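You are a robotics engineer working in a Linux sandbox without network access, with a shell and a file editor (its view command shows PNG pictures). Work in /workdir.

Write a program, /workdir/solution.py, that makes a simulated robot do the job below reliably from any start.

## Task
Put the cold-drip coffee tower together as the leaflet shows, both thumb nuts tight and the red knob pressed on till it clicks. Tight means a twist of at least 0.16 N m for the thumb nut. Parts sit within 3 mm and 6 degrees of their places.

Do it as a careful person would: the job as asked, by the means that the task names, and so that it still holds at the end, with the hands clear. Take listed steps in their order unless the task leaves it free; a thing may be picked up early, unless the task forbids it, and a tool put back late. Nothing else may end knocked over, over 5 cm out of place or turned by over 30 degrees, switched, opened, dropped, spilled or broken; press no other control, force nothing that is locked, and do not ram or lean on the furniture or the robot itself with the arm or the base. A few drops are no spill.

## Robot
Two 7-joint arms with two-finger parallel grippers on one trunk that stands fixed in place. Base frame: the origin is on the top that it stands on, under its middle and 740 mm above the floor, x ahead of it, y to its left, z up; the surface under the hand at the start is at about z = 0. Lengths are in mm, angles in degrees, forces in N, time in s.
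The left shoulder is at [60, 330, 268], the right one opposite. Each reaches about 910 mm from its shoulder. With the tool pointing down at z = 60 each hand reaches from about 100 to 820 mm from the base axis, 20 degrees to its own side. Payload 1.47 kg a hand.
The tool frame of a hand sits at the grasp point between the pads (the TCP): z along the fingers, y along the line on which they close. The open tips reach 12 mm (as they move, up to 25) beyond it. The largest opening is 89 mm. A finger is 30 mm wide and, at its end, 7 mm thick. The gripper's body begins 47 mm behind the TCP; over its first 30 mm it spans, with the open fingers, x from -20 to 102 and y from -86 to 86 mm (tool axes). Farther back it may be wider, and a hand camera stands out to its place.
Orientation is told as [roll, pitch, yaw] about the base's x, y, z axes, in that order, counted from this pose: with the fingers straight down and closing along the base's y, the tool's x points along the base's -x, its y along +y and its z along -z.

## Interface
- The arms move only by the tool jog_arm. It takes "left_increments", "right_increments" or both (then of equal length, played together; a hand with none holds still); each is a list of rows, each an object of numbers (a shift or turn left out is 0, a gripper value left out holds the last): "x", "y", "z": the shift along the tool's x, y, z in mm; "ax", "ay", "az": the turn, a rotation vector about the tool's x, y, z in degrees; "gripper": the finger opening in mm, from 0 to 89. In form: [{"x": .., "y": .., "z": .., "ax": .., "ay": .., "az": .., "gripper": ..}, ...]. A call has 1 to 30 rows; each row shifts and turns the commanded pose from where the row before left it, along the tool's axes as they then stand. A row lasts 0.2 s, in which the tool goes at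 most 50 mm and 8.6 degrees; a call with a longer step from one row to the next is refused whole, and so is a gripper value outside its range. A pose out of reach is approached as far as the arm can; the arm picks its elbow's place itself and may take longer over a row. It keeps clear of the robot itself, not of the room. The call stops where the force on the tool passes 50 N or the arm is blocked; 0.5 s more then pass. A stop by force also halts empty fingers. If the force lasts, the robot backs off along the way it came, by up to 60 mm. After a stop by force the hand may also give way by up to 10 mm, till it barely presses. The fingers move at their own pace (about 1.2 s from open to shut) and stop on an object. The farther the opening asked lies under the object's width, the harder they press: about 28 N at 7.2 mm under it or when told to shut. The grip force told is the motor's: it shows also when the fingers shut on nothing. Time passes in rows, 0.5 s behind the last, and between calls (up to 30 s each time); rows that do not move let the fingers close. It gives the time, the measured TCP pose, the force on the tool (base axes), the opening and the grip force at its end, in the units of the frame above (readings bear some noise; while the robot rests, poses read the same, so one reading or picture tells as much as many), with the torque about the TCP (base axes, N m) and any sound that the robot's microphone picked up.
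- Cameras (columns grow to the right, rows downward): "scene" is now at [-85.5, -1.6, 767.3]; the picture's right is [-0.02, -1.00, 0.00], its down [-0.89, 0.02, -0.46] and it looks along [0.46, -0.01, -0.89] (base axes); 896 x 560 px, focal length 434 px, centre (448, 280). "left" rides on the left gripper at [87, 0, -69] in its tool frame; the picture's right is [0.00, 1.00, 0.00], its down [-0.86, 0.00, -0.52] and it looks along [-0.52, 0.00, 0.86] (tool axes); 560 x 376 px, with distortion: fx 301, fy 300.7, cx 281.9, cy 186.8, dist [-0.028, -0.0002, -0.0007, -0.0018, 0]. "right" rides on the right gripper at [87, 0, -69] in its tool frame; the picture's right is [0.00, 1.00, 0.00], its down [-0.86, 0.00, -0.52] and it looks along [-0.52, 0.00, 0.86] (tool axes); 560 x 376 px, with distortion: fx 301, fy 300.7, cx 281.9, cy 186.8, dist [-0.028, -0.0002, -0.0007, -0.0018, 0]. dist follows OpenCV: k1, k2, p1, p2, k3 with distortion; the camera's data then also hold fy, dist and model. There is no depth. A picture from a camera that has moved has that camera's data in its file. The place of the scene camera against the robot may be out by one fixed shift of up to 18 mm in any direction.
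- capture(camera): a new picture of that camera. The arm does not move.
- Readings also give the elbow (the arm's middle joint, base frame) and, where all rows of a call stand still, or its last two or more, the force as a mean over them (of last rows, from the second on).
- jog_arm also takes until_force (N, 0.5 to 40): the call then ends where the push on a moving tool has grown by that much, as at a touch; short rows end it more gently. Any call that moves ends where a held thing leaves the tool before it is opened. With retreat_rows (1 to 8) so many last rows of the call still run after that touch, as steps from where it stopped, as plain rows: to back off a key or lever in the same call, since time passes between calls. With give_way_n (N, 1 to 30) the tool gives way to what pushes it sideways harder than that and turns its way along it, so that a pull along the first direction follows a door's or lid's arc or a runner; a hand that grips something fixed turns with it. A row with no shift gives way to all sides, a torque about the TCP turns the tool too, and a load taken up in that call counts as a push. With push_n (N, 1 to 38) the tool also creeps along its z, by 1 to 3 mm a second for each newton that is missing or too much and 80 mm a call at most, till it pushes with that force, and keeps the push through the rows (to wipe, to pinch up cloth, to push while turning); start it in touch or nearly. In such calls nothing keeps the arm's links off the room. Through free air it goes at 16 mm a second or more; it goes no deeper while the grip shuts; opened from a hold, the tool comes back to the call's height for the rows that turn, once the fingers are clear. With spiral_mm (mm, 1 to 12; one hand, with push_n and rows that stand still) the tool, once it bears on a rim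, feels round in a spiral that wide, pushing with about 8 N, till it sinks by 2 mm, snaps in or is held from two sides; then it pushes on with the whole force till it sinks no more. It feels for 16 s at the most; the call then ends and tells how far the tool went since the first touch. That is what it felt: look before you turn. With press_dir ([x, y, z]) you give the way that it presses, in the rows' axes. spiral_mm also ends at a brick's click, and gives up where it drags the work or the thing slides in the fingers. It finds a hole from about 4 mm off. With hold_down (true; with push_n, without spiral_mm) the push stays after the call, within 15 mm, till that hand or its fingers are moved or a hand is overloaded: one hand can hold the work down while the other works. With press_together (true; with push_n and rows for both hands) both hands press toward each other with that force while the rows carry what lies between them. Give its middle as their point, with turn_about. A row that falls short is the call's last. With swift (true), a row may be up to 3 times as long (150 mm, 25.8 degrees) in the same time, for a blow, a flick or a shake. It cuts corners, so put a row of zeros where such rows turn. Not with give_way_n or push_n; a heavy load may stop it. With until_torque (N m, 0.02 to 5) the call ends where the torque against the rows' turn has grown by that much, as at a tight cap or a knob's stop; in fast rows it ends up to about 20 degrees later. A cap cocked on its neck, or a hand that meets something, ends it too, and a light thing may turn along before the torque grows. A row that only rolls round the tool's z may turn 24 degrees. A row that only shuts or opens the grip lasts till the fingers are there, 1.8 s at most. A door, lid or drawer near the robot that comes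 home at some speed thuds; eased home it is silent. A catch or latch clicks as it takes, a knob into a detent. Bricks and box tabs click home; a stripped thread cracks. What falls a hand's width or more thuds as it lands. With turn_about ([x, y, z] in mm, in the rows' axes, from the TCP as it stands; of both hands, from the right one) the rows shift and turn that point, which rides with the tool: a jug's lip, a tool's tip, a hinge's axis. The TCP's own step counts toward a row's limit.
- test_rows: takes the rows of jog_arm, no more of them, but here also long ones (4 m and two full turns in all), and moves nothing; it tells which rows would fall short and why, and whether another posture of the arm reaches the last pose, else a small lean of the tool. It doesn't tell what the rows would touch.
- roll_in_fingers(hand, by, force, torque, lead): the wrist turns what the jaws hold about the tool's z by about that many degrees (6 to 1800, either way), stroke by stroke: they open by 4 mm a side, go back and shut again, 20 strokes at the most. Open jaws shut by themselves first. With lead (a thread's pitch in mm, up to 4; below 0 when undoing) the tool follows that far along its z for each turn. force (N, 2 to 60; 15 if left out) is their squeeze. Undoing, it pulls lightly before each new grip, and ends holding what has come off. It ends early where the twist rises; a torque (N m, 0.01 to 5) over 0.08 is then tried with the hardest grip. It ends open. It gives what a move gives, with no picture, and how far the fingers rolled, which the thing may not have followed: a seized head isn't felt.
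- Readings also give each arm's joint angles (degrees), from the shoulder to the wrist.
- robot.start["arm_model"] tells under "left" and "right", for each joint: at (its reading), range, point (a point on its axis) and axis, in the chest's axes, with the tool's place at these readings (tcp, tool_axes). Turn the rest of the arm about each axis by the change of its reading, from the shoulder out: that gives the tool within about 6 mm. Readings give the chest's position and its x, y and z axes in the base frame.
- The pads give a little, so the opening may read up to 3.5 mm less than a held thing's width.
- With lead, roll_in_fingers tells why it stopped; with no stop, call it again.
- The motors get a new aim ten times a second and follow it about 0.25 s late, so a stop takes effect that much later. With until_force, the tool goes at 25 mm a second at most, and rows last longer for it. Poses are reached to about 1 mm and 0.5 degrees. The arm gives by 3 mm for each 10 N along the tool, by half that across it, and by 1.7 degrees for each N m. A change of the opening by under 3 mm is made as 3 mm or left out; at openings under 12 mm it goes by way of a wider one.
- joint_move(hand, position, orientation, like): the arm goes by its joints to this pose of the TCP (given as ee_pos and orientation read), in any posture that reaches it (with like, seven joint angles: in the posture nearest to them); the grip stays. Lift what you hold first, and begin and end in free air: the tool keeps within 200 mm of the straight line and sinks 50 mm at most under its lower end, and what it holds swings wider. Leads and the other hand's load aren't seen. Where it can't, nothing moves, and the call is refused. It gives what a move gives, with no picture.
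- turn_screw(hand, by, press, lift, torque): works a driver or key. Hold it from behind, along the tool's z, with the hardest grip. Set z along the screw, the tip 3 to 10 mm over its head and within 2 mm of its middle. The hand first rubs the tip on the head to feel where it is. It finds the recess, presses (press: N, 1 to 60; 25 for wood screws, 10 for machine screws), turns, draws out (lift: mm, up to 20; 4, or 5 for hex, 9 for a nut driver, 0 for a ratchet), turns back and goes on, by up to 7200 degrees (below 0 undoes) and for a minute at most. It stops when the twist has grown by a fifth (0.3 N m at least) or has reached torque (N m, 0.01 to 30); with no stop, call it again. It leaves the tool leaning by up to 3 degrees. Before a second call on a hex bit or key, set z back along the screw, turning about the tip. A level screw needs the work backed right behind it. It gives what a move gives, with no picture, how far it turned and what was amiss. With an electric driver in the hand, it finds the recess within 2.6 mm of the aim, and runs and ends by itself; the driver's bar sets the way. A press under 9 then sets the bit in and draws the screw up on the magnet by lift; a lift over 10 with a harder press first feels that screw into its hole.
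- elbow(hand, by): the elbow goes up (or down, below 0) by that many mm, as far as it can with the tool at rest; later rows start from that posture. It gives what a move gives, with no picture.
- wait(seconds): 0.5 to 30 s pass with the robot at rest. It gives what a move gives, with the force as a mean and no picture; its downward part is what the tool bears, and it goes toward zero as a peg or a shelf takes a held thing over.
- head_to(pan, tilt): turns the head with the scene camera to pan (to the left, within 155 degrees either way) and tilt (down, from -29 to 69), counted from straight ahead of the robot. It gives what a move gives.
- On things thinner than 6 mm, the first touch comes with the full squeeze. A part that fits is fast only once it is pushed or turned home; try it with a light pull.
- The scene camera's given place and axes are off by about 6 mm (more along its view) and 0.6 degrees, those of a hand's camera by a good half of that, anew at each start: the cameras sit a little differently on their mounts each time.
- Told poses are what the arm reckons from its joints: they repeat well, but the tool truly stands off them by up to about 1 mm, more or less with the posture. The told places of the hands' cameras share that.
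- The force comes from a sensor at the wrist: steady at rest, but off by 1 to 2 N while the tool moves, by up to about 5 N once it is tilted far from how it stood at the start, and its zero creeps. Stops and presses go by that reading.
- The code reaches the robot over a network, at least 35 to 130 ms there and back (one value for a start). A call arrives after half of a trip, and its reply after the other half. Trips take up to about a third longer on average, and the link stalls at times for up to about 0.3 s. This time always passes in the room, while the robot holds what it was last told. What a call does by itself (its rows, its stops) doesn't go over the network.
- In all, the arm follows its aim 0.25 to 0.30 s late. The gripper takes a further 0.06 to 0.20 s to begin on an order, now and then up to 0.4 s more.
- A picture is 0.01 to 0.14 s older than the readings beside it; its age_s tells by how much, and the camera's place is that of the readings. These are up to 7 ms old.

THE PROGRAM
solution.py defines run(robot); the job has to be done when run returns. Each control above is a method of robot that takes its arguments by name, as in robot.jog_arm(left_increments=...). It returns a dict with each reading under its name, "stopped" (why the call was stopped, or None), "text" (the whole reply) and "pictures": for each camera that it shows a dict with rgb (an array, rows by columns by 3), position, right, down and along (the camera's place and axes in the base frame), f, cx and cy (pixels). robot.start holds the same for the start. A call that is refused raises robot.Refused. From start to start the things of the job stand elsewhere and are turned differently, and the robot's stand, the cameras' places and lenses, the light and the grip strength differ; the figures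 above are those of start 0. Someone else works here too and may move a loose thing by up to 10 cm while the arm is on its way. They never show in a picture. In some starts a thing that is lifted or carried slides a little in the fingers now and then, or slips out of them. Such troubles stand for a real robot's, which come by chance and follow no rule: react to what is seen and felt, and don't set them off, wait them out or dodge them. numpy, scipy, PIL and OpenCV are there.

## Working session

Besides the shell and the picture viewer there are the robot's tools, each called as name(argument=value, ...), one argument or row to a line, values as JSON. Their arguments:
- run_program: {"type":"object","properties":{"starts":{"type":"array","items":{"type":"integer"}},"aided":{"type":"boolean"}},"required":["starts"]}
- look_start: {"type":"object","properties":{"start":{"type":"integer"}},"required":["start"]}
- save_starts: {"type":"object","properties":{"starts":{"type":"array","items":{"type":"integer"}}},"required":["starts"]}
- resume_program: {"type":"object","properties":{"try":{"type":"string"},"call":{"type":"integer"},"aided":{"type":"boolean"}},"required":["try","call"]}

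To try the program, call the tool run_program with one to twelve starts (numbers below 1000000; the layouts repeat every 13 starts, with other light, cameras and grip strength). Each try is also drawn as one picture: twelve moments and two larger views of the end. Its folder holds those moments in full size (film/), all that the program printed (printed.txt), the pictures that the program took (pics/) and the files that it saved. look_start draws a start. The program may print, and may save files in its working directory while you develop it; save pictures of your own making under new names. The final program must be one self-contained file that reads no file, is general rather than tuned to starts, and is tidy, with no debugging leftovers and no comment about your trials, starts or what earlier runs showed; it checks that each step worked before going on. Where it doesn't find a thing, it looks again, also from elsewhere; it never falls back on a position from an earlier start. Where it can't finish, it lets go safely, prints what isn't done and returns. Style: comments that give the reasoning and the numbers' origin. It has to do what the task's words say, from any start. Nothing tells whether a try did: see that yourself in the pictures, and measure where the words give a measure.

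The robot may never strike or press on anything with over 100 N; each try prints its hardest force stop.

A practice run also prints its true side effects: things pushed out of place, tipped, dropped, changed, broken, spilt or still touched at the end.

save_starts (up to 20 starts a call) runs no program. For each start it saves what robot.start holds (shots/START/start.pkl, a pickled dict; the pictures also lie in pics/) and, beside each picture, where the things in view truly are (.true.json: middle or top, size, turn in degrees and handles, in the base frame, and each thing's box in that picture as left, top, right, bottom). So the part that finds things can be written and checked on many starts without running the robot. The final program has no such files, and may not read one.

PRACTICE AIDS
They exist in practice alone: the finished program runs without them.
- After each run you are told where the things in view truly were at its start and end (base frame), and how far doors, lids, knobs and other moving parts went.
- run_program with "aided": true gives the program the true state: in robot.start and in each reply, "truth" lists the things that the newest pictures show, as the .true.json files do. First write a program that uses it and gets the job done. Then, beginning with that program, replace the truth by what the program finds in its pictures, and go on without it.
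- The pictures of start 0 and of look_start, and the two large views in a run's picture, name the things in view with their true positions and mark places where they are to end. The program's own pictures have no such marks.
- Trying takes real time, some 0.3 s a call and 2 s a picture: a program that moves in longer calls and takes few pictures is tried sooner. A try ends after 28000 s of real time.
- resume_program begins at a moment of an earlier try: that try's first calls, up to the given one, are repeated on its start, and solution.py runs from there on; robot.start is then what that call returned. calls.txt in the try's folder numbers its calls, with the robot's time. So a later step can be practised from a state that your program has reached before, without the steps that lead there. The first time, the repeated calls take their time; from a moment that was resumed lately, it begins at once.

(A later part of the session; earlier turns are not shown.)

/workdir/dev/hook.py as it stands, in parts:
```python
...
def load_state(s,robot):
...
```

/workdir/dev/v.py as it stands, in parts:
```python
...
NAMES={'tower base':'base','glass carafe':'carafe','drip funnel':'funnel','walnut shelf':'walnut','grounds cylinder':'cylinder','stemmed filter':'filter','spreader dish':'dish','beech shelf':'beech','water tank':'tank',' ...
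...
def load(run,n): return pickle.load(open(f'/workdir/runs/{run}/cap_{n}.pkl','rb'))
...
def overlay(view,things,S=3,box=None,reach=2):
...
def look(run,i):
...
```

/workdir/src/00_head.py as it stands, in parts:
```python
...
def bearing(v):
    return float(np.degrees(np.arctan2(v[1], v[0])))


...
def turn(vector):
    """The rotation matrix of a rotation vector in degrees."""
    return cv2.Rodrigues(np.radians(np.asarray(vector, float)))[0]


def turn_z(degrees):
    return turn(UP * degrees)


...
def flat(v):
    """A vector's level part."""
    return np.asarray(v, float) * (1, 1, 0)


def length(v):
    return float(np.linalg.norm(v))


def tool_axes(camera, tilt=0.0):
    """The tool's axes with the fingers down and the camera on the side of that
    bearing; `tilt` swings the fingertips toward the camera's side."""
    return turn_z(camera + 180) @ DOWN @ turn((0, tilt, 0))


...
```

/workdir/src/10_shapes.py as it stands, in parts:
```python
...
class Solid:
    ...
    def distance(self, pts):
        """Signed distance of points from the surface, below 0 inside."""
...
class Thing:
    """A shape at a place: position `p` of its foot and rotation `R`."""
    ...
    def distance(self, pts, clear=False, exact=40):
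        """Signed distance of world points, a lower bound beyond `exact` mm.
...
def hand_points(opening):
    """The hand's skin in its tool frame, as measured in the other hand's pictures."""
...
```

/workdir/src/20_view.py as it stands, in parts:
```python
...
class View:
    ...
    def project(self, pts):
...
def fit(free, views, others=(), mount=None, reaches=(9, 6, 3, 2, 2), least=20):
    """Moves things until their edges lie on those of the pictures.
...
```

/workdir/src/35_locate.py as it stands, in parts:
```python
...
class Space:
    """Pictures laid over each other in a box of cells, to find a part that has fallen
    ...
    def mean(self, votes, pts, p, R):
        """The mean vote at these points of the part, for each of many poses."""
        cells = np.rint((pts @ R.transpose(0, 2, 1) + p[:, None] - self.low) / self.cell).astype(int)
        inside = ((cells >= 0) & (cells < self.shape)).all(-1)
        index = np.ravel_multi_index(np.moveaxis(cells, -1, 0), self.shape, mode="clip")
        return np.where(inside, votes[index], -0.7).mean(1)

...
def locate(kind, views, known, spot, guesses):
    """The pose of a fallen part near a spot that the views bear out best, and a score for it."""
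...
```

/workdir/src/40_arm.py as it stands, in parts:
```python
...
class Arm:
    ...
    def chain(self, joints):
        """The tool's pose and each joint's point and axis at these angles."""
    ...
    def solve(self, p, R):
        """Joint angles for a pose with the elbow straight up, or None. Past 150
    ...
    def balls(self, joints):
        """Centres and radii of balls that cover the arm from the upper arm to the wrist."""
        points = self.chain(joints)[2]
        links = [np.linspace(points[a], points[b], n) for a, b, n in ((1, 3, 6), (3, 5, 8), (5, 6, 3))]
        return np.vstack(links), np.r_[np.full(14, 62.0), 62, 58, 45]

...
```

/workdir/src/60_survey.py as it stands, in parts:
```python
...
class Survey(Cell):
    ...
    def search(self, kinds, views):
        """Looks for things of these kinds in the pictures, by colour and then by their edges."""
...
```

View /workdir/tmp/a.png

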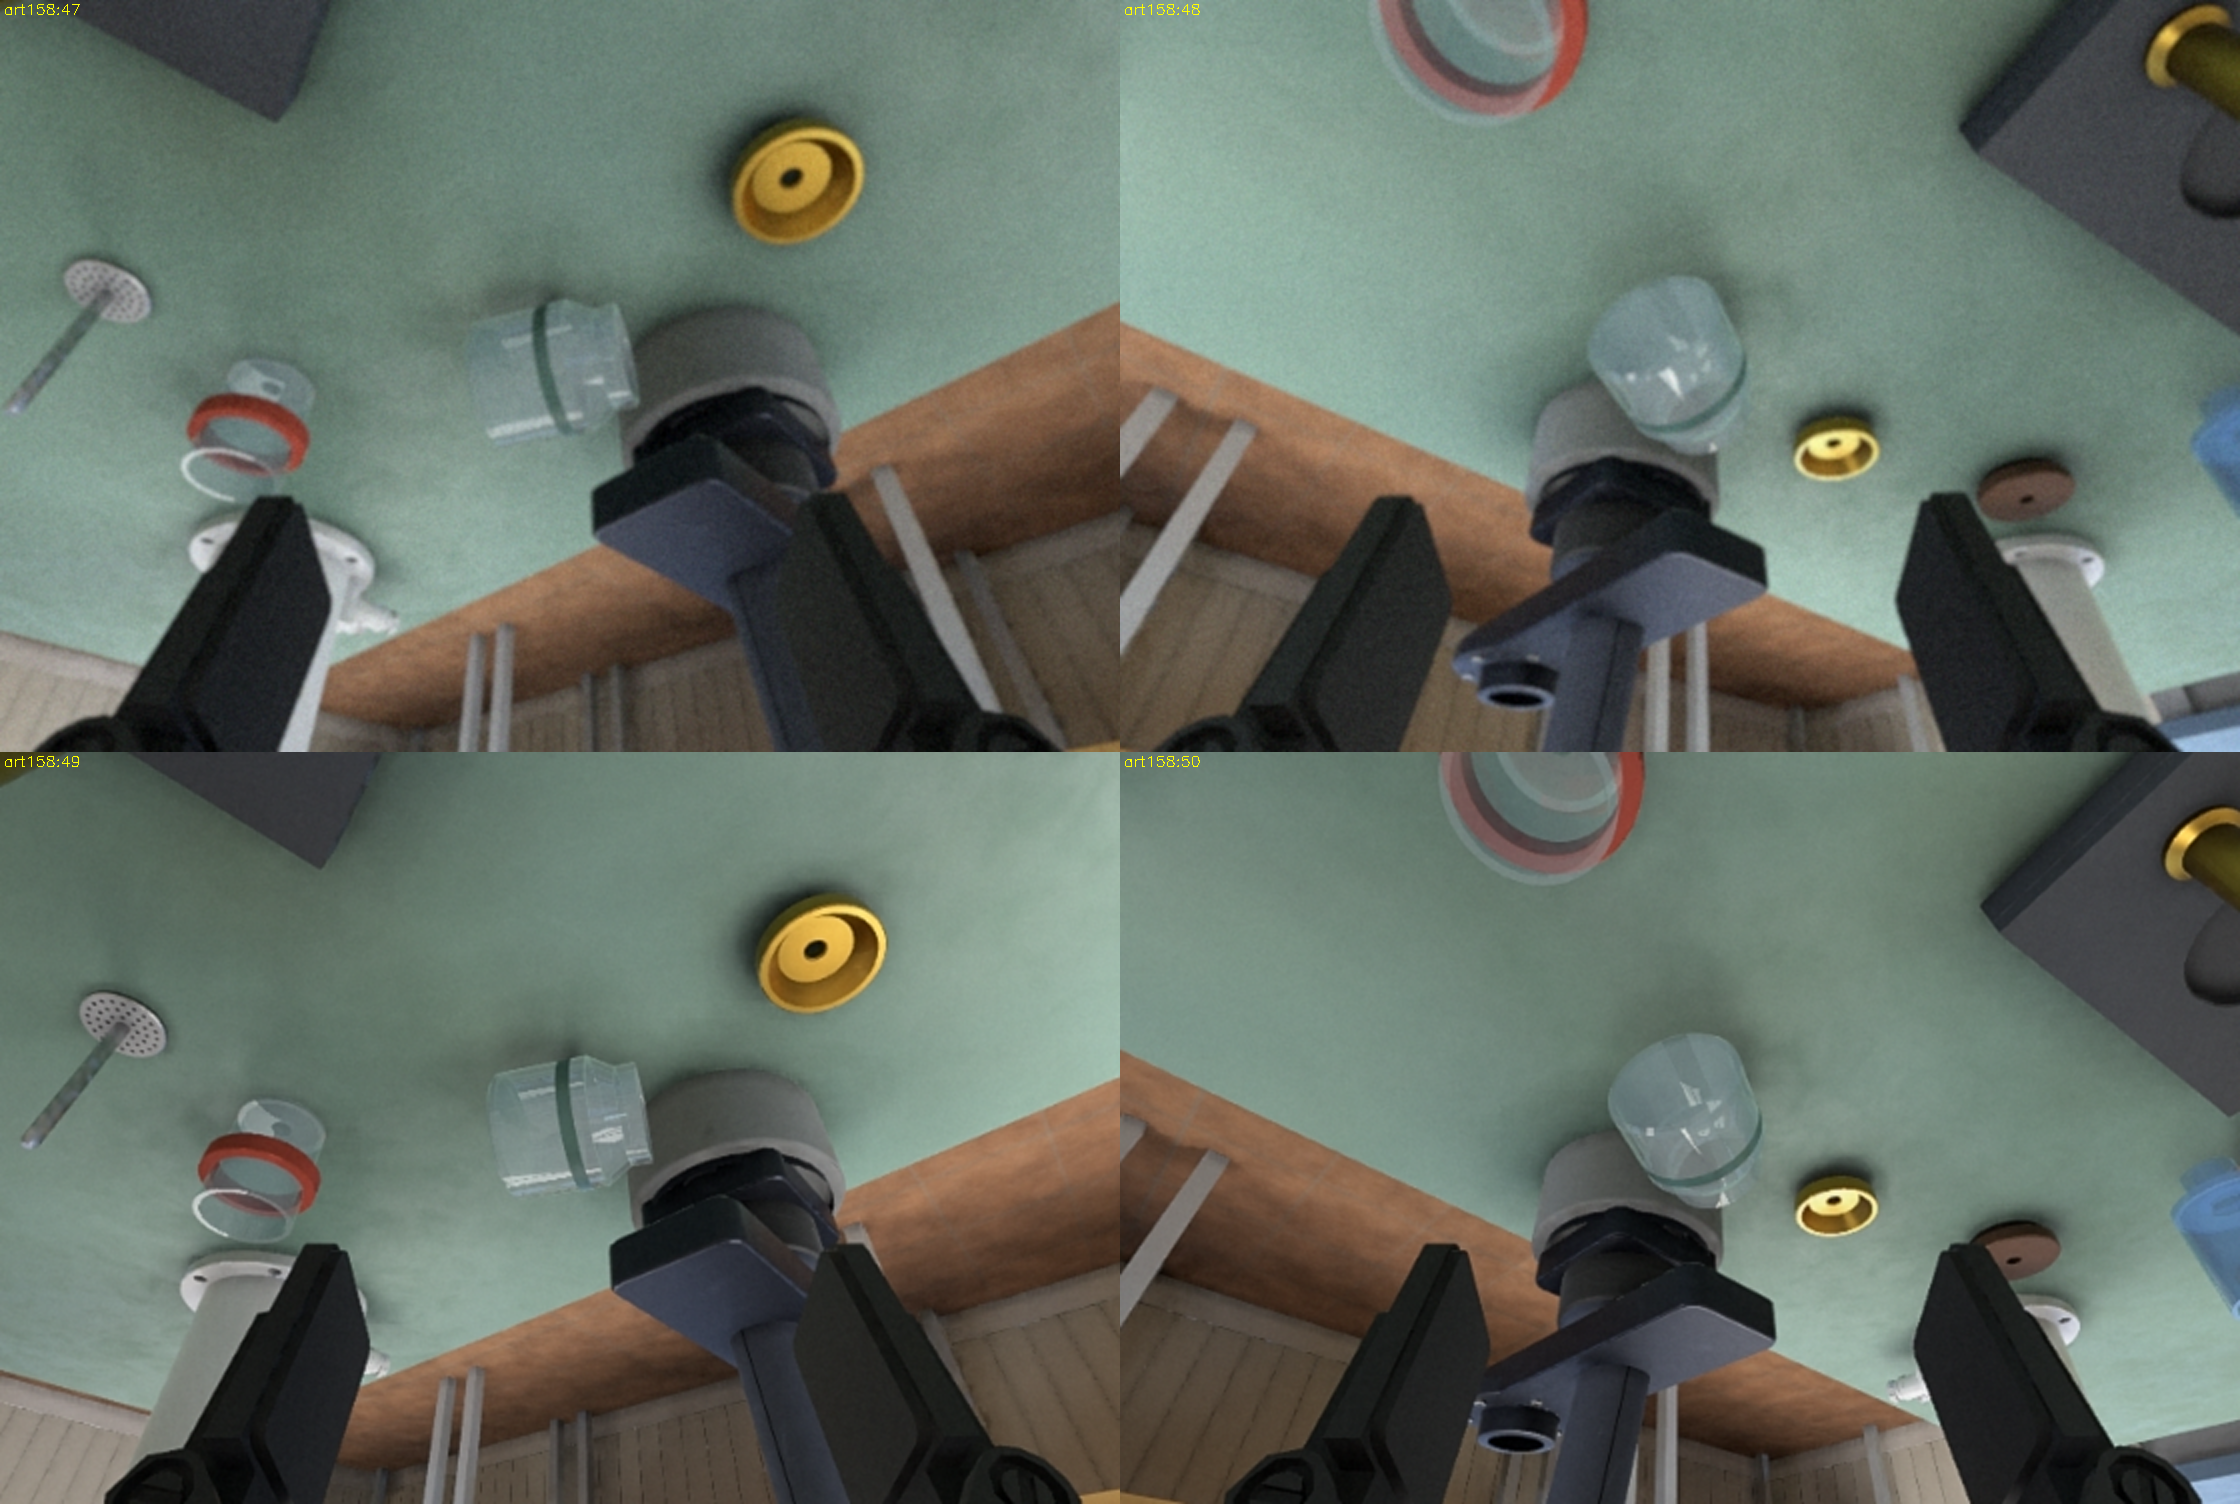

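```bash
cd /workdir; for r in 008_start16 009_start16 011_start16 015_start131 012_start133; do echo == $r; grep -v -E ' found | refined ' runs/$r/log.txt | tail -12 | cut -c1-200; python3 dev/wire.py $r 'thud|left the|slip' 2>/dev/null| head -5 | cut -c1-400; done; cat dev/wire.py
```

```text
== 008_start16
left at [440.6 107.1 400.3] [0.2, 0.0, -150.5] err [0.9 0.6 0.3] j [34.3, -5.8, -3.7, 95.0, -0.2, 90.6, 60.1] t 33.9
jm left [190  50 330] q [ 65. -33.   0. 130.   0.  83.  65.] got [62.3, -33.5, 2.0, 130.5, 1.1, 82.7, 64.1] err [0.5 0.3 0.1] None t 36.1
jm left [290 330 540] q [  0. -30.   0.  90.   0. 120.   0.] got [0.1, -30.5, -0.1, 90.1, 0.0, 120.2, -0.2] err [-0.1 -0.3  0.3] None t 40.2
jm right [500.  71. 380.] q [ 42.  31.  -0.  50.   0. 100. 120.] got [41.9, 30.7, 0.7, 49.7, -0.3, 99.6, 120.0] err [ 0.2  0.2 -0.5] None t 44.5
right at [499.5  70.6 271. ] [0.0, -0.1, 102.5] err [-0.5 -0.4  1. ] j [41.7, 24.0, 0.7, 78.1, -0.2, 77.7, 120.0] t 46.9
right at [500.2  72.2 270. ] [0.2, 0.1, -177.9] err [0.2 1.2 0. ] j [33.7, 24.9, 11.8, 77.5, -5.3, 78.2, 43.4] t 50.7
right at [499.5  70.5 269.7] [0.1, 0.0, -97.6] err [-0.5 -0.5 -0.3] j [25.0, 25.6, 23.3, 78.2, -10.1, 78.2, -34.0] t 54.5
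right at [501.1  71.2 270.7] [0.1, 0.1, -17.3] err [1.1 0.2 0.7] j [16.5, 28.2, 35.5, 77.3, -16.1, 79.5, -111.0] t 58.2
right at [447.7  23.3 279.7] [-0.3, 0.1, -17.5] err [-0.6 -0.5 -0.3] j [8.1, 11.6, 38.0, 96.8, -7.4, 74.4, -114.9] t 60.5
right at [447.5  23.2 400.1] [0.4, 0.0, -78.1] err [-0.8 -0.6  0.1] j [15.7, 13.4, 32.8, 74.1, -7.5, 94.1, -54.7] t 64.1
jm right [190 -50 330] q [ 65. -33.  -0. 130.  -0.  83.  65.] got [62.2, -33.2, 2.1, 130.3, 1.3, 83.1, 63.9] err [-0.6 -0.2 -0.3] None t 67.2
jm right [ 290 -330  540] q [ -0. -30.  -0.  90.  -0. 120.  -0.] got [-0.2, -30.4, 0.1, 90.1, 0.1, 120.3, 0.0] err [-0.1 -0.4  0. ] None t 70.5
== 009_start16
    Job(robot).run()
    ~~~~~~~~~~~~~~^^
  File "solution.py", line 1000, in run
    grasp, direct = self.pick(step, thing)
                    ~~~~~~~~~^^^^^^^^^^^^^
  File "solution.py", line 896, in pick
    arm.go(way[1:], step=15)
    ~~~~~~^^^^^^^^^^^^^^^^^^
  File "solution.py", line 612, in go
    raise Trouble(f"the {self.side} hand met something on its way")
<run_path>.Trouble: the left hand met something on its way
300 #29 END cpu 37.53
jog_arm {'left_increments': 8} -> t: 300.3 | ee_pos: [149.9, 61.2, 117.6] | orientation: [0.1, 0.2, 109.9] | force: [0.0, 0.1, 0.1] | wrist_torque: [0.0, 0.01, 0.0] | grip_width: 31.8 | gripper_force: 0.1 | stopped in row 5 (left hand): the held thing left the tool; the commanded pose is now th
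== 011_start16
    self.park(arm)
    ~~~~~~~~~^^^^^
  File "solution.py", line 777, in park
    self.travel(arm, p, R)
    ~~~~~~~~~~~^^^^^^^^^^^
  File "solution.py", line 767, in travel
    return arm.go(route, step=31 if held else 45)
           ~~~~~~^^^^^^^^^^^^^^^^^^^^^^^^^^^^^^^^
  File "solution.py", line 615, in go
    raise Trouble(f"the {self.side} hand met something on its way")
<run_path>.Trouble: the left hand met something on its way
309 #27 END cpu 48.00
== 015_start131
568 #72 plan dish right [ 0.  0. 70. 66.] 9.94 True
583 #74 hover 0.34 [215.2   53.68   0.03] -0.00
583 #74 TROUBLE the dish doesn't show where it was expected
599 #76 seat? 0.29 [-1.17  2.53 -1.73] [-0.67 -0.33  0.  ]
630 #83 plan dish left [  0.   0. 300.  66.] 9.47 True
644 #85 hover 0.78 [212.09  52.16   0.06] -0.00
654 #86 held 0.82 [ 0.57  0.55 31.78] 45.20
656 #86 place [  0.   0. 310.  58.] 7.94
660 #86 TROUBLE the left hand was stopped: stopped (left hand): the held thing left the tool; the commanded pose is now the measured one
681 #88 seat? 0.36 [2.09 2.69 4.15] [-0.51  0.25  0.  ]
773 #103 TROUBLE the dish is nowhere to be seen
773 #103 END cpu 103.55
joint_move {'hand': 'left', } -> t: 659.5 | ee_pos: [332.6, -3.0, 317.2] | orientation: [-0.3, -0.2, 129.8] | force: [-0.2, 0.1, 0.7] | wrist_torque: [-0.02, -0.04, 0.01] | grip_width: 35.6 | gripper_force: 0.0 | heard: thud | stopped (left hand): the held thing left the tool; the commanded pose is now the measured one
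== 012_start133
590 #80 TROUBLE the right hand met something on its way
596 #81 in hand 0.60 [ 0.19 -0.04 -0.07] [-0.01  0.14  0.09]
604 #81 put down [ 460.65 -180.32    1.02] [ 460. -180.    0.]
675 #92 valve [0.16202767193317413, 0.5906122773885727]
675 #92 plan walnut right [ 0.    0.   20.58 78.  ] 9.98 True
694 #94 hover 0.51 [ 456.87 -181.51    0.27] 20.56
704 #95 held 0.49 [ 0.7  -0.09 23.  ] 58.00
707 #95 place [ 0.    0.   54.89 70.  ] 1.64
715 #96 in hand 0.49 [-0.13  0.04 -0.23] [ 0.   -0.03 -0.03]
715 #96 tower 0.29 [501.4   69.99  -0.  ] 54.82
720 #96 TROUBLE the right hand met something on its way
720 #96 END cpu 171.02
jog_arm {'right_increments': 8} -> t: 224.8 | ee_pos: [625.6, -136.3, 115.0] | orientation: [0.0, -0.3, -129.9] | force: [-0.4, 0.2, 0.3] | wrist_torque: [-0.04, -0.06, 0.0] | grip_width: 37.9 | gripper_force: 0.1 | stopped in row 8 (right hand): the held thing left the tool; the commanded pose is now the measured one
jog_arm {'right_increments': 3} -> t: 342.2 | ee_pos: [501.2, 69.6, 257.2] | orientation: [0.1, 0.4, -125.0] | force: [-0.1, 0.0, 0.0] | wrist_torque: [0.0, -0.02, 0.01] | grip_width: 48.0 | gripper_force: 0.0 | stopped in row 3 (right hand): the held thing left the tool; the commanded pose is now the measured one
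import sys,re
run,pat=sys.argv[1:3]
for l in open(f'/workdir/runs/{run}/wire.txt'):
    if re.search(pat,l):
        head,_,t=l.strip().partition(' -> '); side='left' if 'left' in head else 'right' if 'right' in head else ''
        keep=[]
        for x in t.split(' | '):
            if re.match(r'(chest|head pan|stops so far|\w+ joints allow|\w+_elbow|\w+_joint angles|\w+_mean force)',x): continue
            if re.match('(left|right)_',x):
                if side and not x.startswith(side): continue
                x=x.split('_',1)[1]
            keep.append(x)
        print(re.sub(r"'(position|orientation|like)': \[[^]]*\],? ?",'',head)[:90],'->',' | '.join(keep))
```

```bash
cd /workdir; for f in runs/0{08,09,1}*/wire.txt; do n=$(grep -c -i thud $f); [ $n -gt 0 ] && echo $f $n; done; grep -n -B3 'refused' runs/018_start156/wire.txt | cut -c1-400 | head; sed -n '76,90p' runs/018_start156/log.txt
```

```text
runs/015_start131/wire.txt 1
runs/018_start156/wire.txt 2
runs/018_start158/wire.txt 1
runs/018_start161/wire.txt 1
runs/018_start165/wire.txt 1
411 #50 EXAMINED cylinder True [([250.0, 239.0, 25.0], 80, 137.0)]
411 #50 plan cylinder left [ -30.      0.     52.   -119.31   72.  ] 7.95
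442 #53 held 0.71 [-28.91   0.09  34.91] 50.07 50.80
445 #53 rest [250. 240.   0.] [50.07  0.   52.   40.   72.  ] 8.19 50.07
447 #53 TROUBLE cylinder Trouble('joint_move was refused: it found no way there; nothing moved')
458 #55 hover 0.53 [151.42 200.24   0.04] -0.00
467 #56 held 0.61 [ 0.5   0.05 31.58] -15.09 23.00
469 #56 TEST nut tip -15
470 #56 TROUBLE nut Trouble('joint_move was refused: it found no way there; nothing moved')
481 #58 hover 0.61 [197.03 -17.15  -0.02] 0.00
493 #58 TROUBLE dish Trouble("the fingers didn't close on the dish")
505 #60 hover 0.50 [297.56 351.77   0.22] -0.00
515 #61 held 0.47 [13.09  0.18 74.03] -14.80 44.30
518 #61 TEST carafe tip -15
574 #66   pose 0.60 -0.22565594 [247.52 278.77  32.59] 0.89grep: runs/008*/wire.txt: No such file or directory
bash: [: -gt: unary operator expected
```

```bash
cd /workdir; cat dev/t_plan.py; cat > tmp/t1.py <<'E'
exec(open('/workdir/dev/v.py').read())
exec(open('/workdir/dev/hook.py').read().split('_call=Link')[0]); 
def note(*a): pass
s=pickle.load(open(glob.glob('/workdir/runs/018_start158/state_00_*')[0],'rb')); j=load_state(s,None)
print(j.arms[0].limits)
E
python3 tmp/t1.py; grep -n -E 't: 4(4[0-9]|69|70)\.' runs/018_start156/wire.txt | cut -c1-520
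```

```text
exec(open('/workdir/dev/v.py').read())
import json
class Fake: pass
for n in map(int,sys.argv[1:]):
    r=Fake(); r.start=pickle.load(open(f'/workdir/shots/{n}/start.pkl','rb')); j=Job(r)
    tr=[]
    for m in (n,n+13,n+26):
      for f in glob.glob(f'/workdir/shots/{m}/pics/*.true.json'):
        for t in json.load(open(f))['things']:
            if not any(t['name']==s['name'] and length(np.subtract(t['centre'],s['centre']))<15 for s in tr): tr.append(t)
    ts=truth_things(tr); j.tower=[t for t in ts if t.kind=='base']; j.loose=[t for t in ts if t.kind!='base']
    for k,p in {1:('filter',(86,-7,0)),5:('carafe',(138,422,0)),9:('filter',(220,242,0)),7:('knob',(93,14,0))}.items():
        if k==n%13: j.loose.append(Thing(*p))
    j.outline_table(View(r.start['pictures']['scene']))
    def setarm(a,q):
        p,R=a.chain(q)[:2]; j.link.now[a.side+'_ee_pos']=p; j.link.now[a.side+'_orientation']=Rotation.from_matrix(R@DOWN).as_euler('xyz',degrees=True); j.link.now[a.side+'_joint angles']=q; a.aim=(p,R)
    for a in j.arms:
        setarm(a,a.solve(a.shoulder+(230,0,540),tool_axes(0)))
        a.swing=lambda q,a=a:setarm(a,q); a.go=lambda poses,a=a,**k:setarm(a,a.solve(*poses[-1]) if a.solve(*poses[-1]) is not None else a.reading('joint angles'))
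    out=[]; t0=time.time()
    def pick(t,g):
        a=g.arm; w=j.way_to(t,g); j.travel(a,*w[-1]); a.held=between_pads(t.seen_from(*w[0])); j.loose.remove(t); a.grasp=g; j.link.now[a.side+'_grip_width']=g.width
        out.append('%s:%s%s%s %.0f'%(t.kind[:4],a.side[0],'' if not g.tilt else '(%d)'%g.tilt,'' if not g.shift else '[%d]'%g.shift,g.score))
    def put_down(a,seat):
        spot,g=j.plan_rest(a,seat); p,R=rest_pose(a.held,spot,g); j.travel(a,*way_out(a.held.kind,p,R)[-1]); t=a.held.carried_by(p,R); a.held=None
        out[-1]+='->%d,%d,z%.0f(%d)lean%d'%(*t.p[:2],t.rims()[:,2].min(),g.tilt,t.lean)
        if t.lean>60 and t.kind not in('lid','dish','funnel'): j.loose.append(lie(t.kind,t.middle,bearing(t.R[:,2]),90))
        else: j.loose.append(Thing(t.kind,spot,t.yaw))
    def lie(kind,p,az,lean):
        t=Thing(kind,(0,0,0),R=turn_z(az)@turn((0,lean,0))); t.p=flat(p)-flat(t.middle); t.p[2]-=t.rims()[:,2].min(); return t
    if os.environ.get('TOP'):
        rng=np.random.default_rng(n+int(os.environ['TOP']))
    j.pick=pick; j.put_down=put_down
    j.choose_homes()
    for st in STEPS:
        j.tried.clear()
        try:
            if os.environ.get('TOP') and st.kind in WAISTS:
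                t=next(t for t in j.loose if t.kind==st.kind); j.loose.remove(t)
                lean=180 if st.kind in('lid','dish','funnel') or (st.kind not in('filter','valve') and rng.random()<.2) else {'filter':101,'valve':97}.get(st.kind,90)
                for _ in range(100):
                    u=lie(st.kind,t.p+flat(rng.normal(size=3))*50,rng.uniform(0,360),lean)
                    if min(o.distance(u.rims()).min() for o in j.things())>3: break
                j.loose.append(u)
            for _ in range(5):
                a=j.fetch(st)
                if a: break
            else: raise Trouble('loop')
            seat=j.seat_of(st); g=j.side_for_seat(seat,a.grasp); out[-1]+='/%.0f'%g.score
            p,R=j.pose_for(a,seat,g.camera); j.travel(a,p+j.over_tower(seat)*UP,R); a.held=None; a.go([(p+(j.over_tower(seat)+10)*UP,R)])
        except Trouble as e:
            out.append(st.kind+':'+str(e).upper())
            for a in j.arms: a.held=None
            j.loose=[t for t in j.loose if t.kind!=st.kind or st.kind=='nut' and t.stands]
        j.tower.append(j.seat_of(st))
    print(n,'%.0fs'%(time.time()-t0),', '.join(out),flush=True)
[[-171.  171.]
 [-112.  114.]
 [-171.  171.]
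 [   1.  177.]
 [-171.  171.]
 [ -91.  174.]
 [-171.  171.]]
254:jog_arm {'left_increments': 1} -> t: 441.2 | left_ee_pos: [242.3, 228.6, 36.5] | left_orientation: [-0.1, -30.0, 60.8] | left_force: [-0.9, 0.1, 0.1] | left_mean force: [-0.85, 0.12, 0.19] | left_wrist_torque: [-0.04, -0.08, -0.05] | left_grip_width: 50.8 | left_gripper_force: 24.1 | left_joint angles: [52.6, -15.7, -1.5, 171.8, -42.3, 44.4, -32.1] | left_elbow: [44.0, 354.0, 564.1] | right_ee_pos: [208.3, -505.9, 539.9] | right_orientation: [-0.1, 0.1, 129.8] | right_force: [0.5, -0.2, -0.1] | right_mean force
255:wait {'seconds': 0.5} -> t: 442.4 | left_ee_pos: [242.4, 228.6, 36.5] | left_orientation: [-0.1, -30.0, 60.8] | left_force: [-0.9, 0.1, 0.3] | left_mean force: [-0.95, 0.12, 0.28] | left_wrist_torque: [-0.03, -0.09, -0.05] | left_grip_width: 50.8 | left_gripper_force: 23.5 | left_joint angles: [52.5, -15.7, -1.5, 171.8, -42.3, 44.4, -32.1] | left_elbow: [44.0, 354.0, 564.1] | right_ee_pos: [208.3, -505.9, 539.9] | right_orientation: [-0.1, 0.1, 129.8] | right_force: [0.6, -0.1, 0.0] | right_mean force: [0.4, -0
257:jog_arm {'left_increments': 8} -> t: 445.1 | left_ee_pos: [223.7, 195.8, 109.8] | left_orientation: [-0.1, -30.0, 60.8] | left_force: [-1.1, 0.1, -0.7] | left_wrist_torque: [-0.04, -0.11, -0.08] | left_grip_width: 50.8 | left_gripper_force: 23.4 | left_joint angles: [61.2, -29.3, 2.4, 166.1, -26.3, 63.5, -40.0] | left_elbow: [11.0, 415.0, 549.0] | right_ee_pos: [208.3, -505.9, 539.9] | right_orientation: [-0.1, 0.1, 129.8] | right_force: [0.4, -0.1, -0.1] | right_wrist_torque: [0.01, 0.05, -0.01] | right_grip_w
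258:jog_arm {'left_increments': 4} -> t: 447.0 | left_ee_pos: [224.0, 195.2, 185.3] | left_orientation: [-0.1, -30.0, 60.8] | left_force: [-0.8, 0.5, -0.8] | left_wrist_torque: [-0.08, -0.08, -0.08] | left_grip_width: 50.8 | left_gripper_force: 22.7 | left_joint angles: [63.5, -39.0, 2.0, 158.8, -23.1, 79.4, -46.2] | left_elbow: [-5.9, 458.0, 529.1] | right_ee_pos: [208.3, -505.9, 539.9] | right_orientation: [-0.1, 0.1, 129.8] | right_force: [0.5, -0.3, 0.1] | right_wrist_torque: [0.03, 0.08, -0.01] | right_grip_wi
259:jog_arm {'left_increments': 1} -> t: 448.4 | left_ee_pos: [224.0, 195.2, 185.2] | left_orientation: [-0.1, -30.0, 60.8] | left_force: [-0.8, 0.4, -0.2] | left_mean force: [-0.81, 0.4, -0.37] | left_wrist_torque: [-0.06, -0.09, -0.08] | left_grip_width: 88.9 | left_gripper_force: 0.1 | left_joint angles: [63.5, -39.0, 2.0, 158.9, -23.1, 79.4, -46.2] | left_elbow: [-5.9, 458.0, 529.1] | right_ee_pos: [208.3, -506.0, 539.9] | right_orientation: [-0.1, 0.1, 129.8] | right_force: [0.2, -0.3, 0.2] | right_mean force:
271:jog_arm {'left_increments': 8} -> t: 469.1 | left_ee_pos: [168.3, 180.4, 111.7] | left_orientation: [-0.2, -15.0, 130.0] | left_force: [-0.8, 0.2, -0.5] | left_wrist_torque: [-0.04, -0.1, -0.01] | left_grip_width: 23.0 | left_gripper_force: 23.0 | left_joint angles: [50.9, -37.3, 2.7, 167.7, 2.4, 64.6, 1.4] | left_elbow: [-27.9, 434.1, 533.0] | right_ee_pos: [208.3, -505.9, 539.9] | right_orientation: [-0.1, 0.1, 129.8] | right_force: [0.3, -0.2, 0.0] | right_wrist_torque: [0.02, 0.04, -0.01] | right_grip_width
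272:jog_arm {'left_increments': 3} -> t: 470.5 | left_ee_pos: [167.5, 180.7, 161.2] | left_orientation: [-0.2, -15.1, 130.0] | left_force: [-1.4, 0.0, -0.5] | left_wrist_torque: [0.0, -0.19, -0.03] | left_grip_width: 23.0 | left_gripper_force: 22.8 | left_joint angles: [51.9, -43.2, 1.5, 162.2, 1.6, 76.1, 2.2] | left_elbow: [-41.0, 457.0, 518.1] | right_ee_pos: [208.3, -505.9, 539.9] | right_orientation: [-0.1, 0.1, 129.8] | right_force: [0.3, -0.2, 0.1] | right_wrist_torque: [0.03, 0.04, -0.01] | right_grip_width:
```

```bash
cd /workdir; cat > tmp/t1.py <<'E'
exec(open('/workdir/dev/v.py').read())
exec(open('/workdir/dev/hook.py').read().split('_call=Link')[0]); 
def note(*a): pass
s=pickle.load(open(glob.glob('/workdir/runs/018_start158/state_00_*')[0],'rb')); j=load_state(s,None)
a=j.arms[0]
def info(a,q):
    p,R,pts,_=a.chain(q); c,r=a.balls(q); col=[t for t in j.fixed if t.kind=='column'][j.arms.index(a)]
    return 'q %s wrist r %.0f z %.0f  colgap %s'%(np.round(q),length(flat(pts[5])-a.shoulder),pts[5][2],np.round((col.distance(c,exact=300)-r)[8:]))
for z in (40,115,190,265):
    q=a.solve(np.array([230,225,z],float),tool_axes(40,50)); print(z,q if q is None else info(a,q))
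# the tightest postures that joint_move has taken
rows=[]
for f in glob.glob('/workdir/runs/01[2-8]*/wire.txt'):
    for l in open(f):
        for arm in j.arms:
            if l.startswith(("joint_move {'hand': '%s'"%arm.side,"jog_arm {'%s"%arm.side)):
                q=np.array(eval(re.search(arm.side+r'_joint angles: (\[[^]]*\])',l)[1])); pts=arm.chain(q)[2]
                rows.append((length(flat(pts[5])-arm.shoulder),l[:3],f[14:26],arm,q))
rows.sort(key=lambda r:r[0])
for kind in('joi','jog'):
  for r in [r for r in rows if r[1]==kind][:6]: print(r[1],r[2],info(r[3],r[4]))
rows.sort(key=lambda r:-r[4][3])
for kind in('joi','jog'):
  for r in [r for r in rows if r[1]==kind][:6]: print(r[1],r[2],info(r[3],r[4]))
rows.sort(key=lambda r:r[4][5])
for kind in('joi','jog'):
  for r in [r for r in rows if r[1]==kind][:4]: print(r[1],r[2],info(r[3],r[4]))
E
python3 tmp/t1.py
```

```text
40 q [ 75.  -6.  -0. 171. -55.  58. 164.] wrist r 186 z 255  colgap [84. 42. 11.  8. 31. 54. 54. 63. 97.]
115 q [ 80. -29.  -0. 172. -44.  74. 147.] wrist r 171 z 323  colgap [93. 60. 28.  0.  6. 39. 39. 54. 82.]
190 q [ 84. -43.  -0. 167. -40.  90. 136.] wrist r 165 z 391  colgap [89. 71. 53. 35. 30. 50. 50. 51. 82.]
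265 q [ 86. -49.  -0. 158. -39. 103. 129.] wrist r 162 z 460  colgap [97. 91. 85. 79. 80. 97. 97. 75. 85.]
joi 014_start9/w q [  0. -65.  -0. 176.  -0.  68.   0.] wrist r 104 z 387  colgap [58. 29. 18. 10.  2.  4.  4. 15. 65.]
joi 014_start9/w q [  0. -61.  -0. 175.  -0.  66.   0.] wrist r 114 z 386  colgap [61. 35. 25. 14.  4.  9.  9. 24. 75.]
joi 018_start156 q [ 34. -58.   1. 173.  18.  64.  89.] wrist r 124 z 393  colgap [66. 45. 34. 23. 12. 21. 21. 36. 87.]
joi 018_start156 q [ 99. -58.   1. 173. -16.  63. -91.] wrist r 124 z 392  colgap [66. 44. 33. 22. 11. 20. 20. 36. 88.]
joi 014_start9/w q [  0. -57.  -0. 174.  -0.  63.   0.] wrist r 124 z 387  colgap [66. 44. 32. 19.  7. 17. 17. 35. 85.]
joi 018_start158 q [ 71. -51.   1. 131.   1.  99.  12.] wrist r 131 z 626  colgap [142. 159. 177. 196. 216. 240. 240. 209. 198.]
jog 018_start156 q [100. -60.   1. 166. -14.  73. -93.] wrist r 123 z 442  colgap [75. 60. 58. 55. 52. 62. 62. 56. 89.]
jog 014_start9/w q [ 70. -52.   1. 172.   1.  61. -20.] wrist r 136 z 387  colgap [72. 53. 38. 24. 12. 25. 25. 47. 97.]
jog 014_start9/w q [ 79. -53.  -9. 172.  -8.  61. -12.] wrist r 137 z 387  colgap [71. 52. 37. 23. 12. 26. 26. 47. 97.]
jog 015_start130 q [ 19. -40.   1. 176.   0.  58.  -1.] wrist r 144 z 331  colgap [ 78.  51.  23.  -5. -19.  12.  12.  40.  77.]
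jog 015_start130 q [ 19. -40.   1. 176.   0.  58.  -1.] wrist r 144 z 331  colgap [ 78.  51.  23.  -5. -19.  12.  12.  40.  77.]
jog 017_start143 q [ 19. -40.   0. 176.   0.  58.  -1.] wrist r 144 z 331  colgap [ 79.  51.  23.  -5. -19.  12.  12.  40.  77.]
joi 014_start9/w q [  0. -65.  -0. 176.  -0.  68.   0.] wrist r 104 z 387  colgap [58. 29. 18. 10.  2.  4.  4. 15. 65.]
joi 014_start9/w q [  0. -61.  -0. 175.  -0.  66.   0.] wrist r 114 z 386  colgap [61. 35. 25. 14.  4.  9.  9. 24. 75.]
joi 014_start9/w q [  0. -57.  -0. 174.  -0.  63.   0.] wrist r 124 z 387  colgap [66. 44. 32. 19.  7. 17. 17. 35. 85.]
joi 018_start156 q [ 99. -58.   1. 173. -16.  63. -91.] wrist r 124 z 392  colgap [66. 44. 33. 22. 11. 20. 20. 36. 88.]
joi 018_start156 q [ 34. -58.   1. 173.  18.  64.  89.] wrist r 124 z 393  colgap [66. 45. 34. 23. 12. 21. 21. 36. 87.]
joi 014_start9/w q [  0. -53.  -0. 172.  -0.  61.   0.] wrist r 134 z 386  colgap [71. 51. 37. 23. 10. 23. 23. 44. 95.]
jog 018_start161 q [-10. -20.  -0. 177.  -0.  23.  -0.] wrist r 154 z 276  colgap [ 88.  47.   6. -24.  -7.  22.  22.  64. 117.]
jog 017_start148 q [-10. -20.  -1. 177.  -1.  23.  -0.] wrist r 155 z 277  colgap [ 88.  47.   7. -24.  -7.  23.  23.  65. 117.]
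jog 018_start156 q [  16.  -25.   -1.  177.   25.   35. -127.] wrist r 154 z 290  colgap [ 88.  50.  12. -21. -10.  22.  22.  58. 104.]
jog 018_start156 q [  16.  -25.   -1.  177.   25.   35. -127.] wrist r 154 z 290  colgap [ 88.  50.  12. -21. -10.  22.  22.  58. 104.]
jog 017_start146 q [ 28. -37.   1. 177.   1.  40.  -1.] wrist r 147 z 322  colgap [ 82.  51.  21.  -9. -19.  15.  15.  57. 108.]
jog 015_start135 q [-10. -20.  -1. 177.  -1.  24.  -0.] wrist r 156 z 278  colgap [ 88.  48.   7. -23.  -5.  24.  24.  66. 118.]
joi 017_start145 q [ 32. -28.   0. 152.  -1.  41.   3.] wrist r 237 z 422  colgap [123. 104.  88.  87. 102. 129. 129. 165. 221.]
joi 018_start165 q [  3.   2.  -6. 130.  20.  43. 104.] wrist r 371 z 389  colgap [136. 138. 152. 177. 208. 239. 239. 286. 341.]
joi 017_start145 q [ 67.   7.   3. 112.   6.  46. -24.] wrist r 425 z 449  colgap [162. 179. 205. 237. 245. 293. 293. 346. 407.]
joi 018_start161 q [ 46.   8.   0. 119.  18.  46. 106.] wrist r 413 z 402  colgap [150. 163. 185. 215. 250. 281. 281. 328. 385.]
jog 017_start145 q [ 74.  20.   2. 136.   3.  10.  -6.] wrist r 361 z 247  colgap [119. 124. 141. 168. 199. 229. 229. 282. 345.]
jog 017_start145 q [ 31.  -4.   1. 157.  -3.  12.   4.] wrist r 257 z 293  colgap [ 97.  70.  59.  68.  93. 125. 125. 178. 241.]
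jog 017_start145 q [ 31.  -4.   1. 157.  -3.  12.   4.] wrist r 257 z 293  colgap [ 97.  70.  59.  68.  93. 125. 125. 178. 241.]
jog 015_start131 q [ 14. -15.  -1. 174.  -1.  20. -59.] wrist r 168 z 270  colgap [ 89.  47.   6. -12.   9.  36.  36.  78. 131.]
```

```bash
cd /workdir; cat > tmp/t1.py <<'E'
exec(open('/workdir/dev/v.py').read())
exec(open('/workdir/dev/hook.py').read().split('_call=Link')[0]); 
def note(*a): pass
s=pickle.load(open(glob.glob('/workdir/runs/018_start158/state_00_*')[0],'rb')); j=load_state(s,None)
def info(a,q0,q1,w=50):
    out=[]
    for q in np.linspace(q0,q1,12):
        p,R,pts,_=a.chain(q); c,r=a.balls(q); col=[t for t in j.fixed if t.kind=='column'][j.arms.index(a)]; sk=(p+hand_points(w)@R.T)[::5]
        out.append([col.distance(sk,exact=300).min(),(np.linalg.norm(sk[:,None]-c[:6],axis=2)-62).min(),j.fixed[0].distance(sk,exact=300).min(),(j.fixed[0].distance(c,exact=300)-r).min(),(col.distance(c,exact=300)-r)[8:].min(),min(a.chain(q0)[0][2],a.chain(q1)[0][2])-p[2]])
    out=np.array(out); return np.r_[out[:,:5].min(0),out[:,5].max()]
a=j.arms[0]
for q0 in ([63.5, -39.0, 2.0, 158.8, -23.1, 79.4, -46.2],[51.9, -43.2, 1.5, 162.2, 1.6, 76.1, 2.2]):
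  for z in (140,190,240): print('refused',z,info(a,np.array(q0),a.solve(np.array([200,200,z],float),tool_axes(40,50))))
rows=[]
for f in glob.glob('/workdir/runs/01[5-8]*/wire.txt'):
    last={}
    for l in open(f):
        for arm in j.arms:
            m=re.search(arm.side+r'_joint angles: (\[[^]]*\])',l)
            if not m: continue
            q=np.array(eval(m[1]))
            if l.startswith("joint_move {'hand': '%s'"%arm.side) and arm.side in last: rows.append((info(arm,last[arm.side],q),f[14:26],np.round(last[arm.side]),np.round(q)))
            last[arm.side]=q
print(len(rows))
for k in range(6):
    print(k)
    for r in sorted(rows,key=lambda r:r[0][k]*(-1 if k==5 else 1))[:4]: print('  ',*r)
E
python3 tmp/t1.py
```

```text
refused 140 [ 47.25  73.24 102.37  74.04  25.22   0.  ]
refused 190 [ 44.4   57.5  111.39  74.12  47.24   2.06]
refused 240 [ 44.4   52.77 111.21  79.39  65.8    0.  ]
refused 140 [ 39.8   63.18 106.    74.04  25.22   3.28]
refused 190 [ 37.3   51.26 115.24  74.12  47.24   3.24]
refused 240 [ 38.11  46.13 116.03  79.39  55.54   0.  ]
1443
0
   [ 30.    44.56 126.74  91.3   14.7    0.  ] 018_start156 [ 62. -31.   4. 155. -20.  77.  70.] [ 94. -44.   4. 170. -42.  96. 138.]
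   [ 50.95  75.89 127.74  93.77   7.29  13.27] 018_start156 [ 89. -33.   2. 171. -48.  85. 144.] [ 44. -21.  -1. 149.  -8.  66. -23.]
   [ 55.72  63.88 129.57  85.19  82.08   0.  ] 018_start156 [ 34. -30.   2. 149. -13.  87.  73.] [ 75. -34.   4. 154. -26.  95. 143.]
   [ 55.82  78.69 127.08  85.26  50.38   0.  ] 018_start156 [ 73. -27.   4. 160. -27.  83. 149.] [ 39. -27.   4. 157. -10.  75.  85.]
1
   [ 30.    44.56 126.74  91.3   14.7    0.  ] 018_start156 [ 62. -31.   4. 155. -20.  77.  70.] [ 94. -44.   4. 170. -42.  96. 138.]
   [ 55.72  63.88 129.57  85.19  82.08   0.  ] 018_start156 [ 34. -30.   2. 149. -13.  87.  73.] [ 75. -34.   4. 154. -26.  95. 143.]
   [65.11 73.13 25.84 73.63 52.41  0.  ] 018_start156 [100. -60.   1. 166. -14.  73. -93.] [ 68. -44.   0. 142.  -7.  81. -46.]
   [ 67.7   75.71 255.83 225.25  61.45   0.  ] 015_start130 [ 20. -22.  13. 133.  -1.  77. -48.] [ 19. -48.   0. 162.  -0.  81.  -1.]
2
   [214.29 223.37  20.19  30.37 116.29   1.25] 018_start156 [ 79. -12.   3. 140.  -7.  64. -26.] [ 54. -12.  -2. 141.   8.  64.  25.]
   [117.45 126.11  21.29  37.51  71.9    0.  ] 017_start148 [ 54. -32.   2. 137.   3.  82.   6.] [ 83. -33.   2. 156.   5.  71.  12.]
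   [116.48 125.17  23.13  39.17  71.18   0.  ] 015_start135 [ 54. -31.   2. 136.   3.  82.   6.] [ 83. -33.   2. 156.   5.  71.  12.]
   [115.97 124.67  23.79  39.92  71.16   0.  ] 017_start148 [ 82. -33.   3. 156.   5.  72.  11.] [ 53. -25.   3. 131.   3.  88.   6.]
3
   [214.29 223.37  20.19  30.37 116.29   1.25] 018_start156 [ 79. -12.   3. 140.  -7.  64. -26.] [ 54. -12.  -2. 141.   8.  64.  25.]
   [117.45 126.11  21.29  37.51  71.9    0.  ] 017_start148 [ 54. -32.   2. 137.   3.  82.   6.] [ 83. -33.   2. 156.   5.  71.  12.]
   [248.52 256.56  37.74  37.51 114.72   0.  ] 015_start139 [ 50. -16.   5. 118.   1.  77.   9.] [ 81. -13.   0. 141.   0.  52.  11.]
   [217.74 227.09  29.38  37.59 133.27   0.  ] 018_start156 [ 34. -28.   1. 118.   0.  90.  -0.] [ 80. -16.   3. 136.  -7.  73. -27.]
4
   [ 50.95  75.89 127.74  93.77   7.29  13.27] 018_start156 [ 89. -33.   2. 171. -48.  85. 144.] [ 44. -21.  -1. 149.  -8.  66. -23.]
   [65.08 82.41 36.89 71.04 11.33  0.  ] 018_start156 [ 62. -50.   1. 152. -12.  77. -68.] [ 99. -58.   1. 173. -16.  63. -91.]
   [ 64.62  82.49 146.19 185.55  11.93   0.  ] 018_start156 [ 54. -12.  -2. 141.   8.  64.  25.] [ 34. -58.   1. 173.  18.  64.  89.]
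   [ 64.89  82.18 172.44 223.27  12.33   0.  ] 018_start156 [ 34. -58.   2. 173.  18.  64.  89.] [ -8. -44.   1. 131.   9.  92.  44.]
5
   [ 50.95  75.89 127.74  93.77   7.29  13.27] 018_start156 [ 89. -33.   2. 171. -48.  85. 144.] [ 44. -21.  -1. 149.  -8.  66. -23.]
   [119.26 130.57 223.35 242.25  23.57  12.67] 018_start156 [   0.  -25.   -2.  166.   70.   69. -138.] [ 18. -38.  -0. 164.  18.  51.  96.]
   [313.05 309.43 428.33 238.13 127.52  10.67] 018_start165 [  -9.    8.   -2.  132.   85.   57. -134.] [  3.   2.  -6. 130.  20.  43. 104.]
   [442.84 248.54 300.04 177.74 234.91   3.13] 017_start143 [ 34.  33.   2.  49.   8. 110.  37.] [ 54.  34.   2.  48. -10. 111. -36.]
```

```bash
cd /workdir; cat > dev/t_locs.py <<'E'
"""all recorded examinations: located pose against the truth"""
exec(open('/workdir/dev/v.py').read())
V=os.environ.get('V')
def note(*a):
    if V: print('     ',*[np.round(x,2) if not isinstance(x,str) else x for x in a])
cases=[]
for run in sorted(glob.glob('/workdir/runs/0*')):
    run=run.split('/')[-1]
    if run<'018' or not os.path.exists(f'/workdir/runs/{run}/log.txt'): continue
    for l in open(f'/workdir/runs/{run}/log.txt'):
        m=re.match(r'\d+ #(\d+) located (\w+) \[([^]]*)\] (\d)',l)
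        if m: cases.append((run,int(m[1]),m[2],np.array(m[3].split(),float),int(m[4])))
for c,(run,i,kind,spot,n) in enumerate(cases):
    if len(sys.argv)>1 and str(c) not in sys.argv[1:]: continue
    os_=[look(run,k) for k in range(i-n+1,i+1)]; o=os_[-1]; t0=time.time()
    known=o.tower+o.loose+[Thing('mast',(0,0,0)),Thing('column',(60,330,0)),Thing('column',(60,-330,0))]
    tr=[t for x in os_ for t in x.d['truth'] or [] if NAMES.get(t['name'])==kind and all(k.kind!=kind or length(k.middle-t['centre'])>10 for k in known)]
    s,t=locate(kind,[x.view for x in os_],known,spot,[])
    tr=min(tr,key=lambda x:length(x['centre']-t.middle)) if tr else None
    print(c,run[-3:],i,kind,'%.2f'%s,t.middle,'lean %.0f az %.0f'%(t.lean,bearing(t.R[:,2])),'| true',tr and (tr['centre'],tr['tilt'],tr['yaw']),'%.0fs'%(time.time()-t0),flush=True)
E
cat > tmp/t2.py <<'E'
exec(open('/workdir/dev/v.py').read())
os_=[look('018_start158',k) for k in range(47,51)]; o=os_[-1]; views=[x.view for x in os_]
known=o.tower+o.loose+[Thing('mast',(0,0,0))]
print([t for t in o.d['truth'] if 'carafe' in t['name']])
spot=np.array([82,32,28.]); space=Space('carafe',views,known,flat(spot)-(135,135,3),spot+(135,135,110),3.0)
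best=None
for az in range(0,360,20):
    t=Thing('carafe',(0,0,0),R=turn_z(az)@turn((0,90,0))); t.p=spot-t.middle
    sc=space.mean(space.colour,space.body,t.p[None],t.R[None])[0],space.mean(space.edge,space.rims,t.p[None],t.R[None])[0]
    f,=fit([(t,(4,4,4,8,8,0))],views,known,reaches=(9,6,4,3,2,2),least=100); print(az,np.round(sc,2),'%.2f'%f,t.middle,t.lean,bearing(t.R[:,2]))
    if not best or f>best[0]: best=f,t
cv2.imwrite('/workdir/tmp/a.png',np.hstack([overlay(v,[best[1]],4,[int(x) for x in np.r_[v.project(spot)-65,v.project(spot)+65]]) for v in views]))
E
python3 tmp/t2.py
```

```text
[{'name': 'glass carafe', 'centre': [82.0, 32.0, 28.0], 'size': [58.0, 58.0, 62.0], 'yaw': 154.0, 'tilt': 90, 'foot_top_z': [-12.0, 69.0]}]
0 [0.03 0.29] 0.29 [77.85 35.84 21.39] 91.39700259736463 2.376194228463768
20 [0.07 0.3 ] 0.29 [79.36 34.61 22.07] 87.85722580594285 22.807130493238446
40 [0.07 0.32] 0.36 [83.96 36.24 30.25] 83.50269432812576 48.91303817766808
60 [0.07 0.35] 0.38 [82.73 33.82 29.25] 81.94071240869667 58.134336104995306
80 [0.08 0.31] 0.32 [83.31 31.9  28.09] 80.20309013035713 68.35348143841277
100 [0.17 0.25] 0.30 [82.56 32.08 27.94] 90.90300756544394 88.2612887257879
120 [0.15 0.26] 0.32 [78.76 31.86 25.8 ] 93.14437533886571 119.2669910534693
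140 [0.11 0.26] 0.33 [75.44 31.54 21.9 ] 100.43870137335377 136.805588931967
160 [0.06 0.22] 0.32 [77.83 29.96 25.12] 99.20217643176093 160.83874774712444
180 [-0.01  0.27] 0.30 [74.82 32.42 22.22] 96.01998630636358 -175.52019222206454
200 [0.02 0.32] 0.31 [74.48 31.8  21.65] 98.32080724502408 -152.58848507831317
220 [0.01 0.35] 0.32 [82.2  34.86 28.97] 96.50167311134398 -127.5582935904455
240 [0.07 0.41] 0.53 [81.35 31.31 28.68] 91.05327762484684 -116.70670532429398
260 [-0.    0.32] 0.54 [81.33 31.29 28.66] 91.0269037106991 -116.60646455552592
280 [0.16 0.28] 0.31 [78.09 31.56 27.45] 85.83368623066164 -78.44650342032678
300 [0.12 0.23] 0.32 [78.99 30.72 28.18] 86.6359049658369 -66.46364112896993
320 [0.07 0.26] 0.31 [77.06 30.2  30.97] 89.69885587492651 -38.44825097172824
340 [-0.03  0.25] 0.34 [77.39 29.39 28.9 ] 93.40240479059348 -26.15483761273388
```

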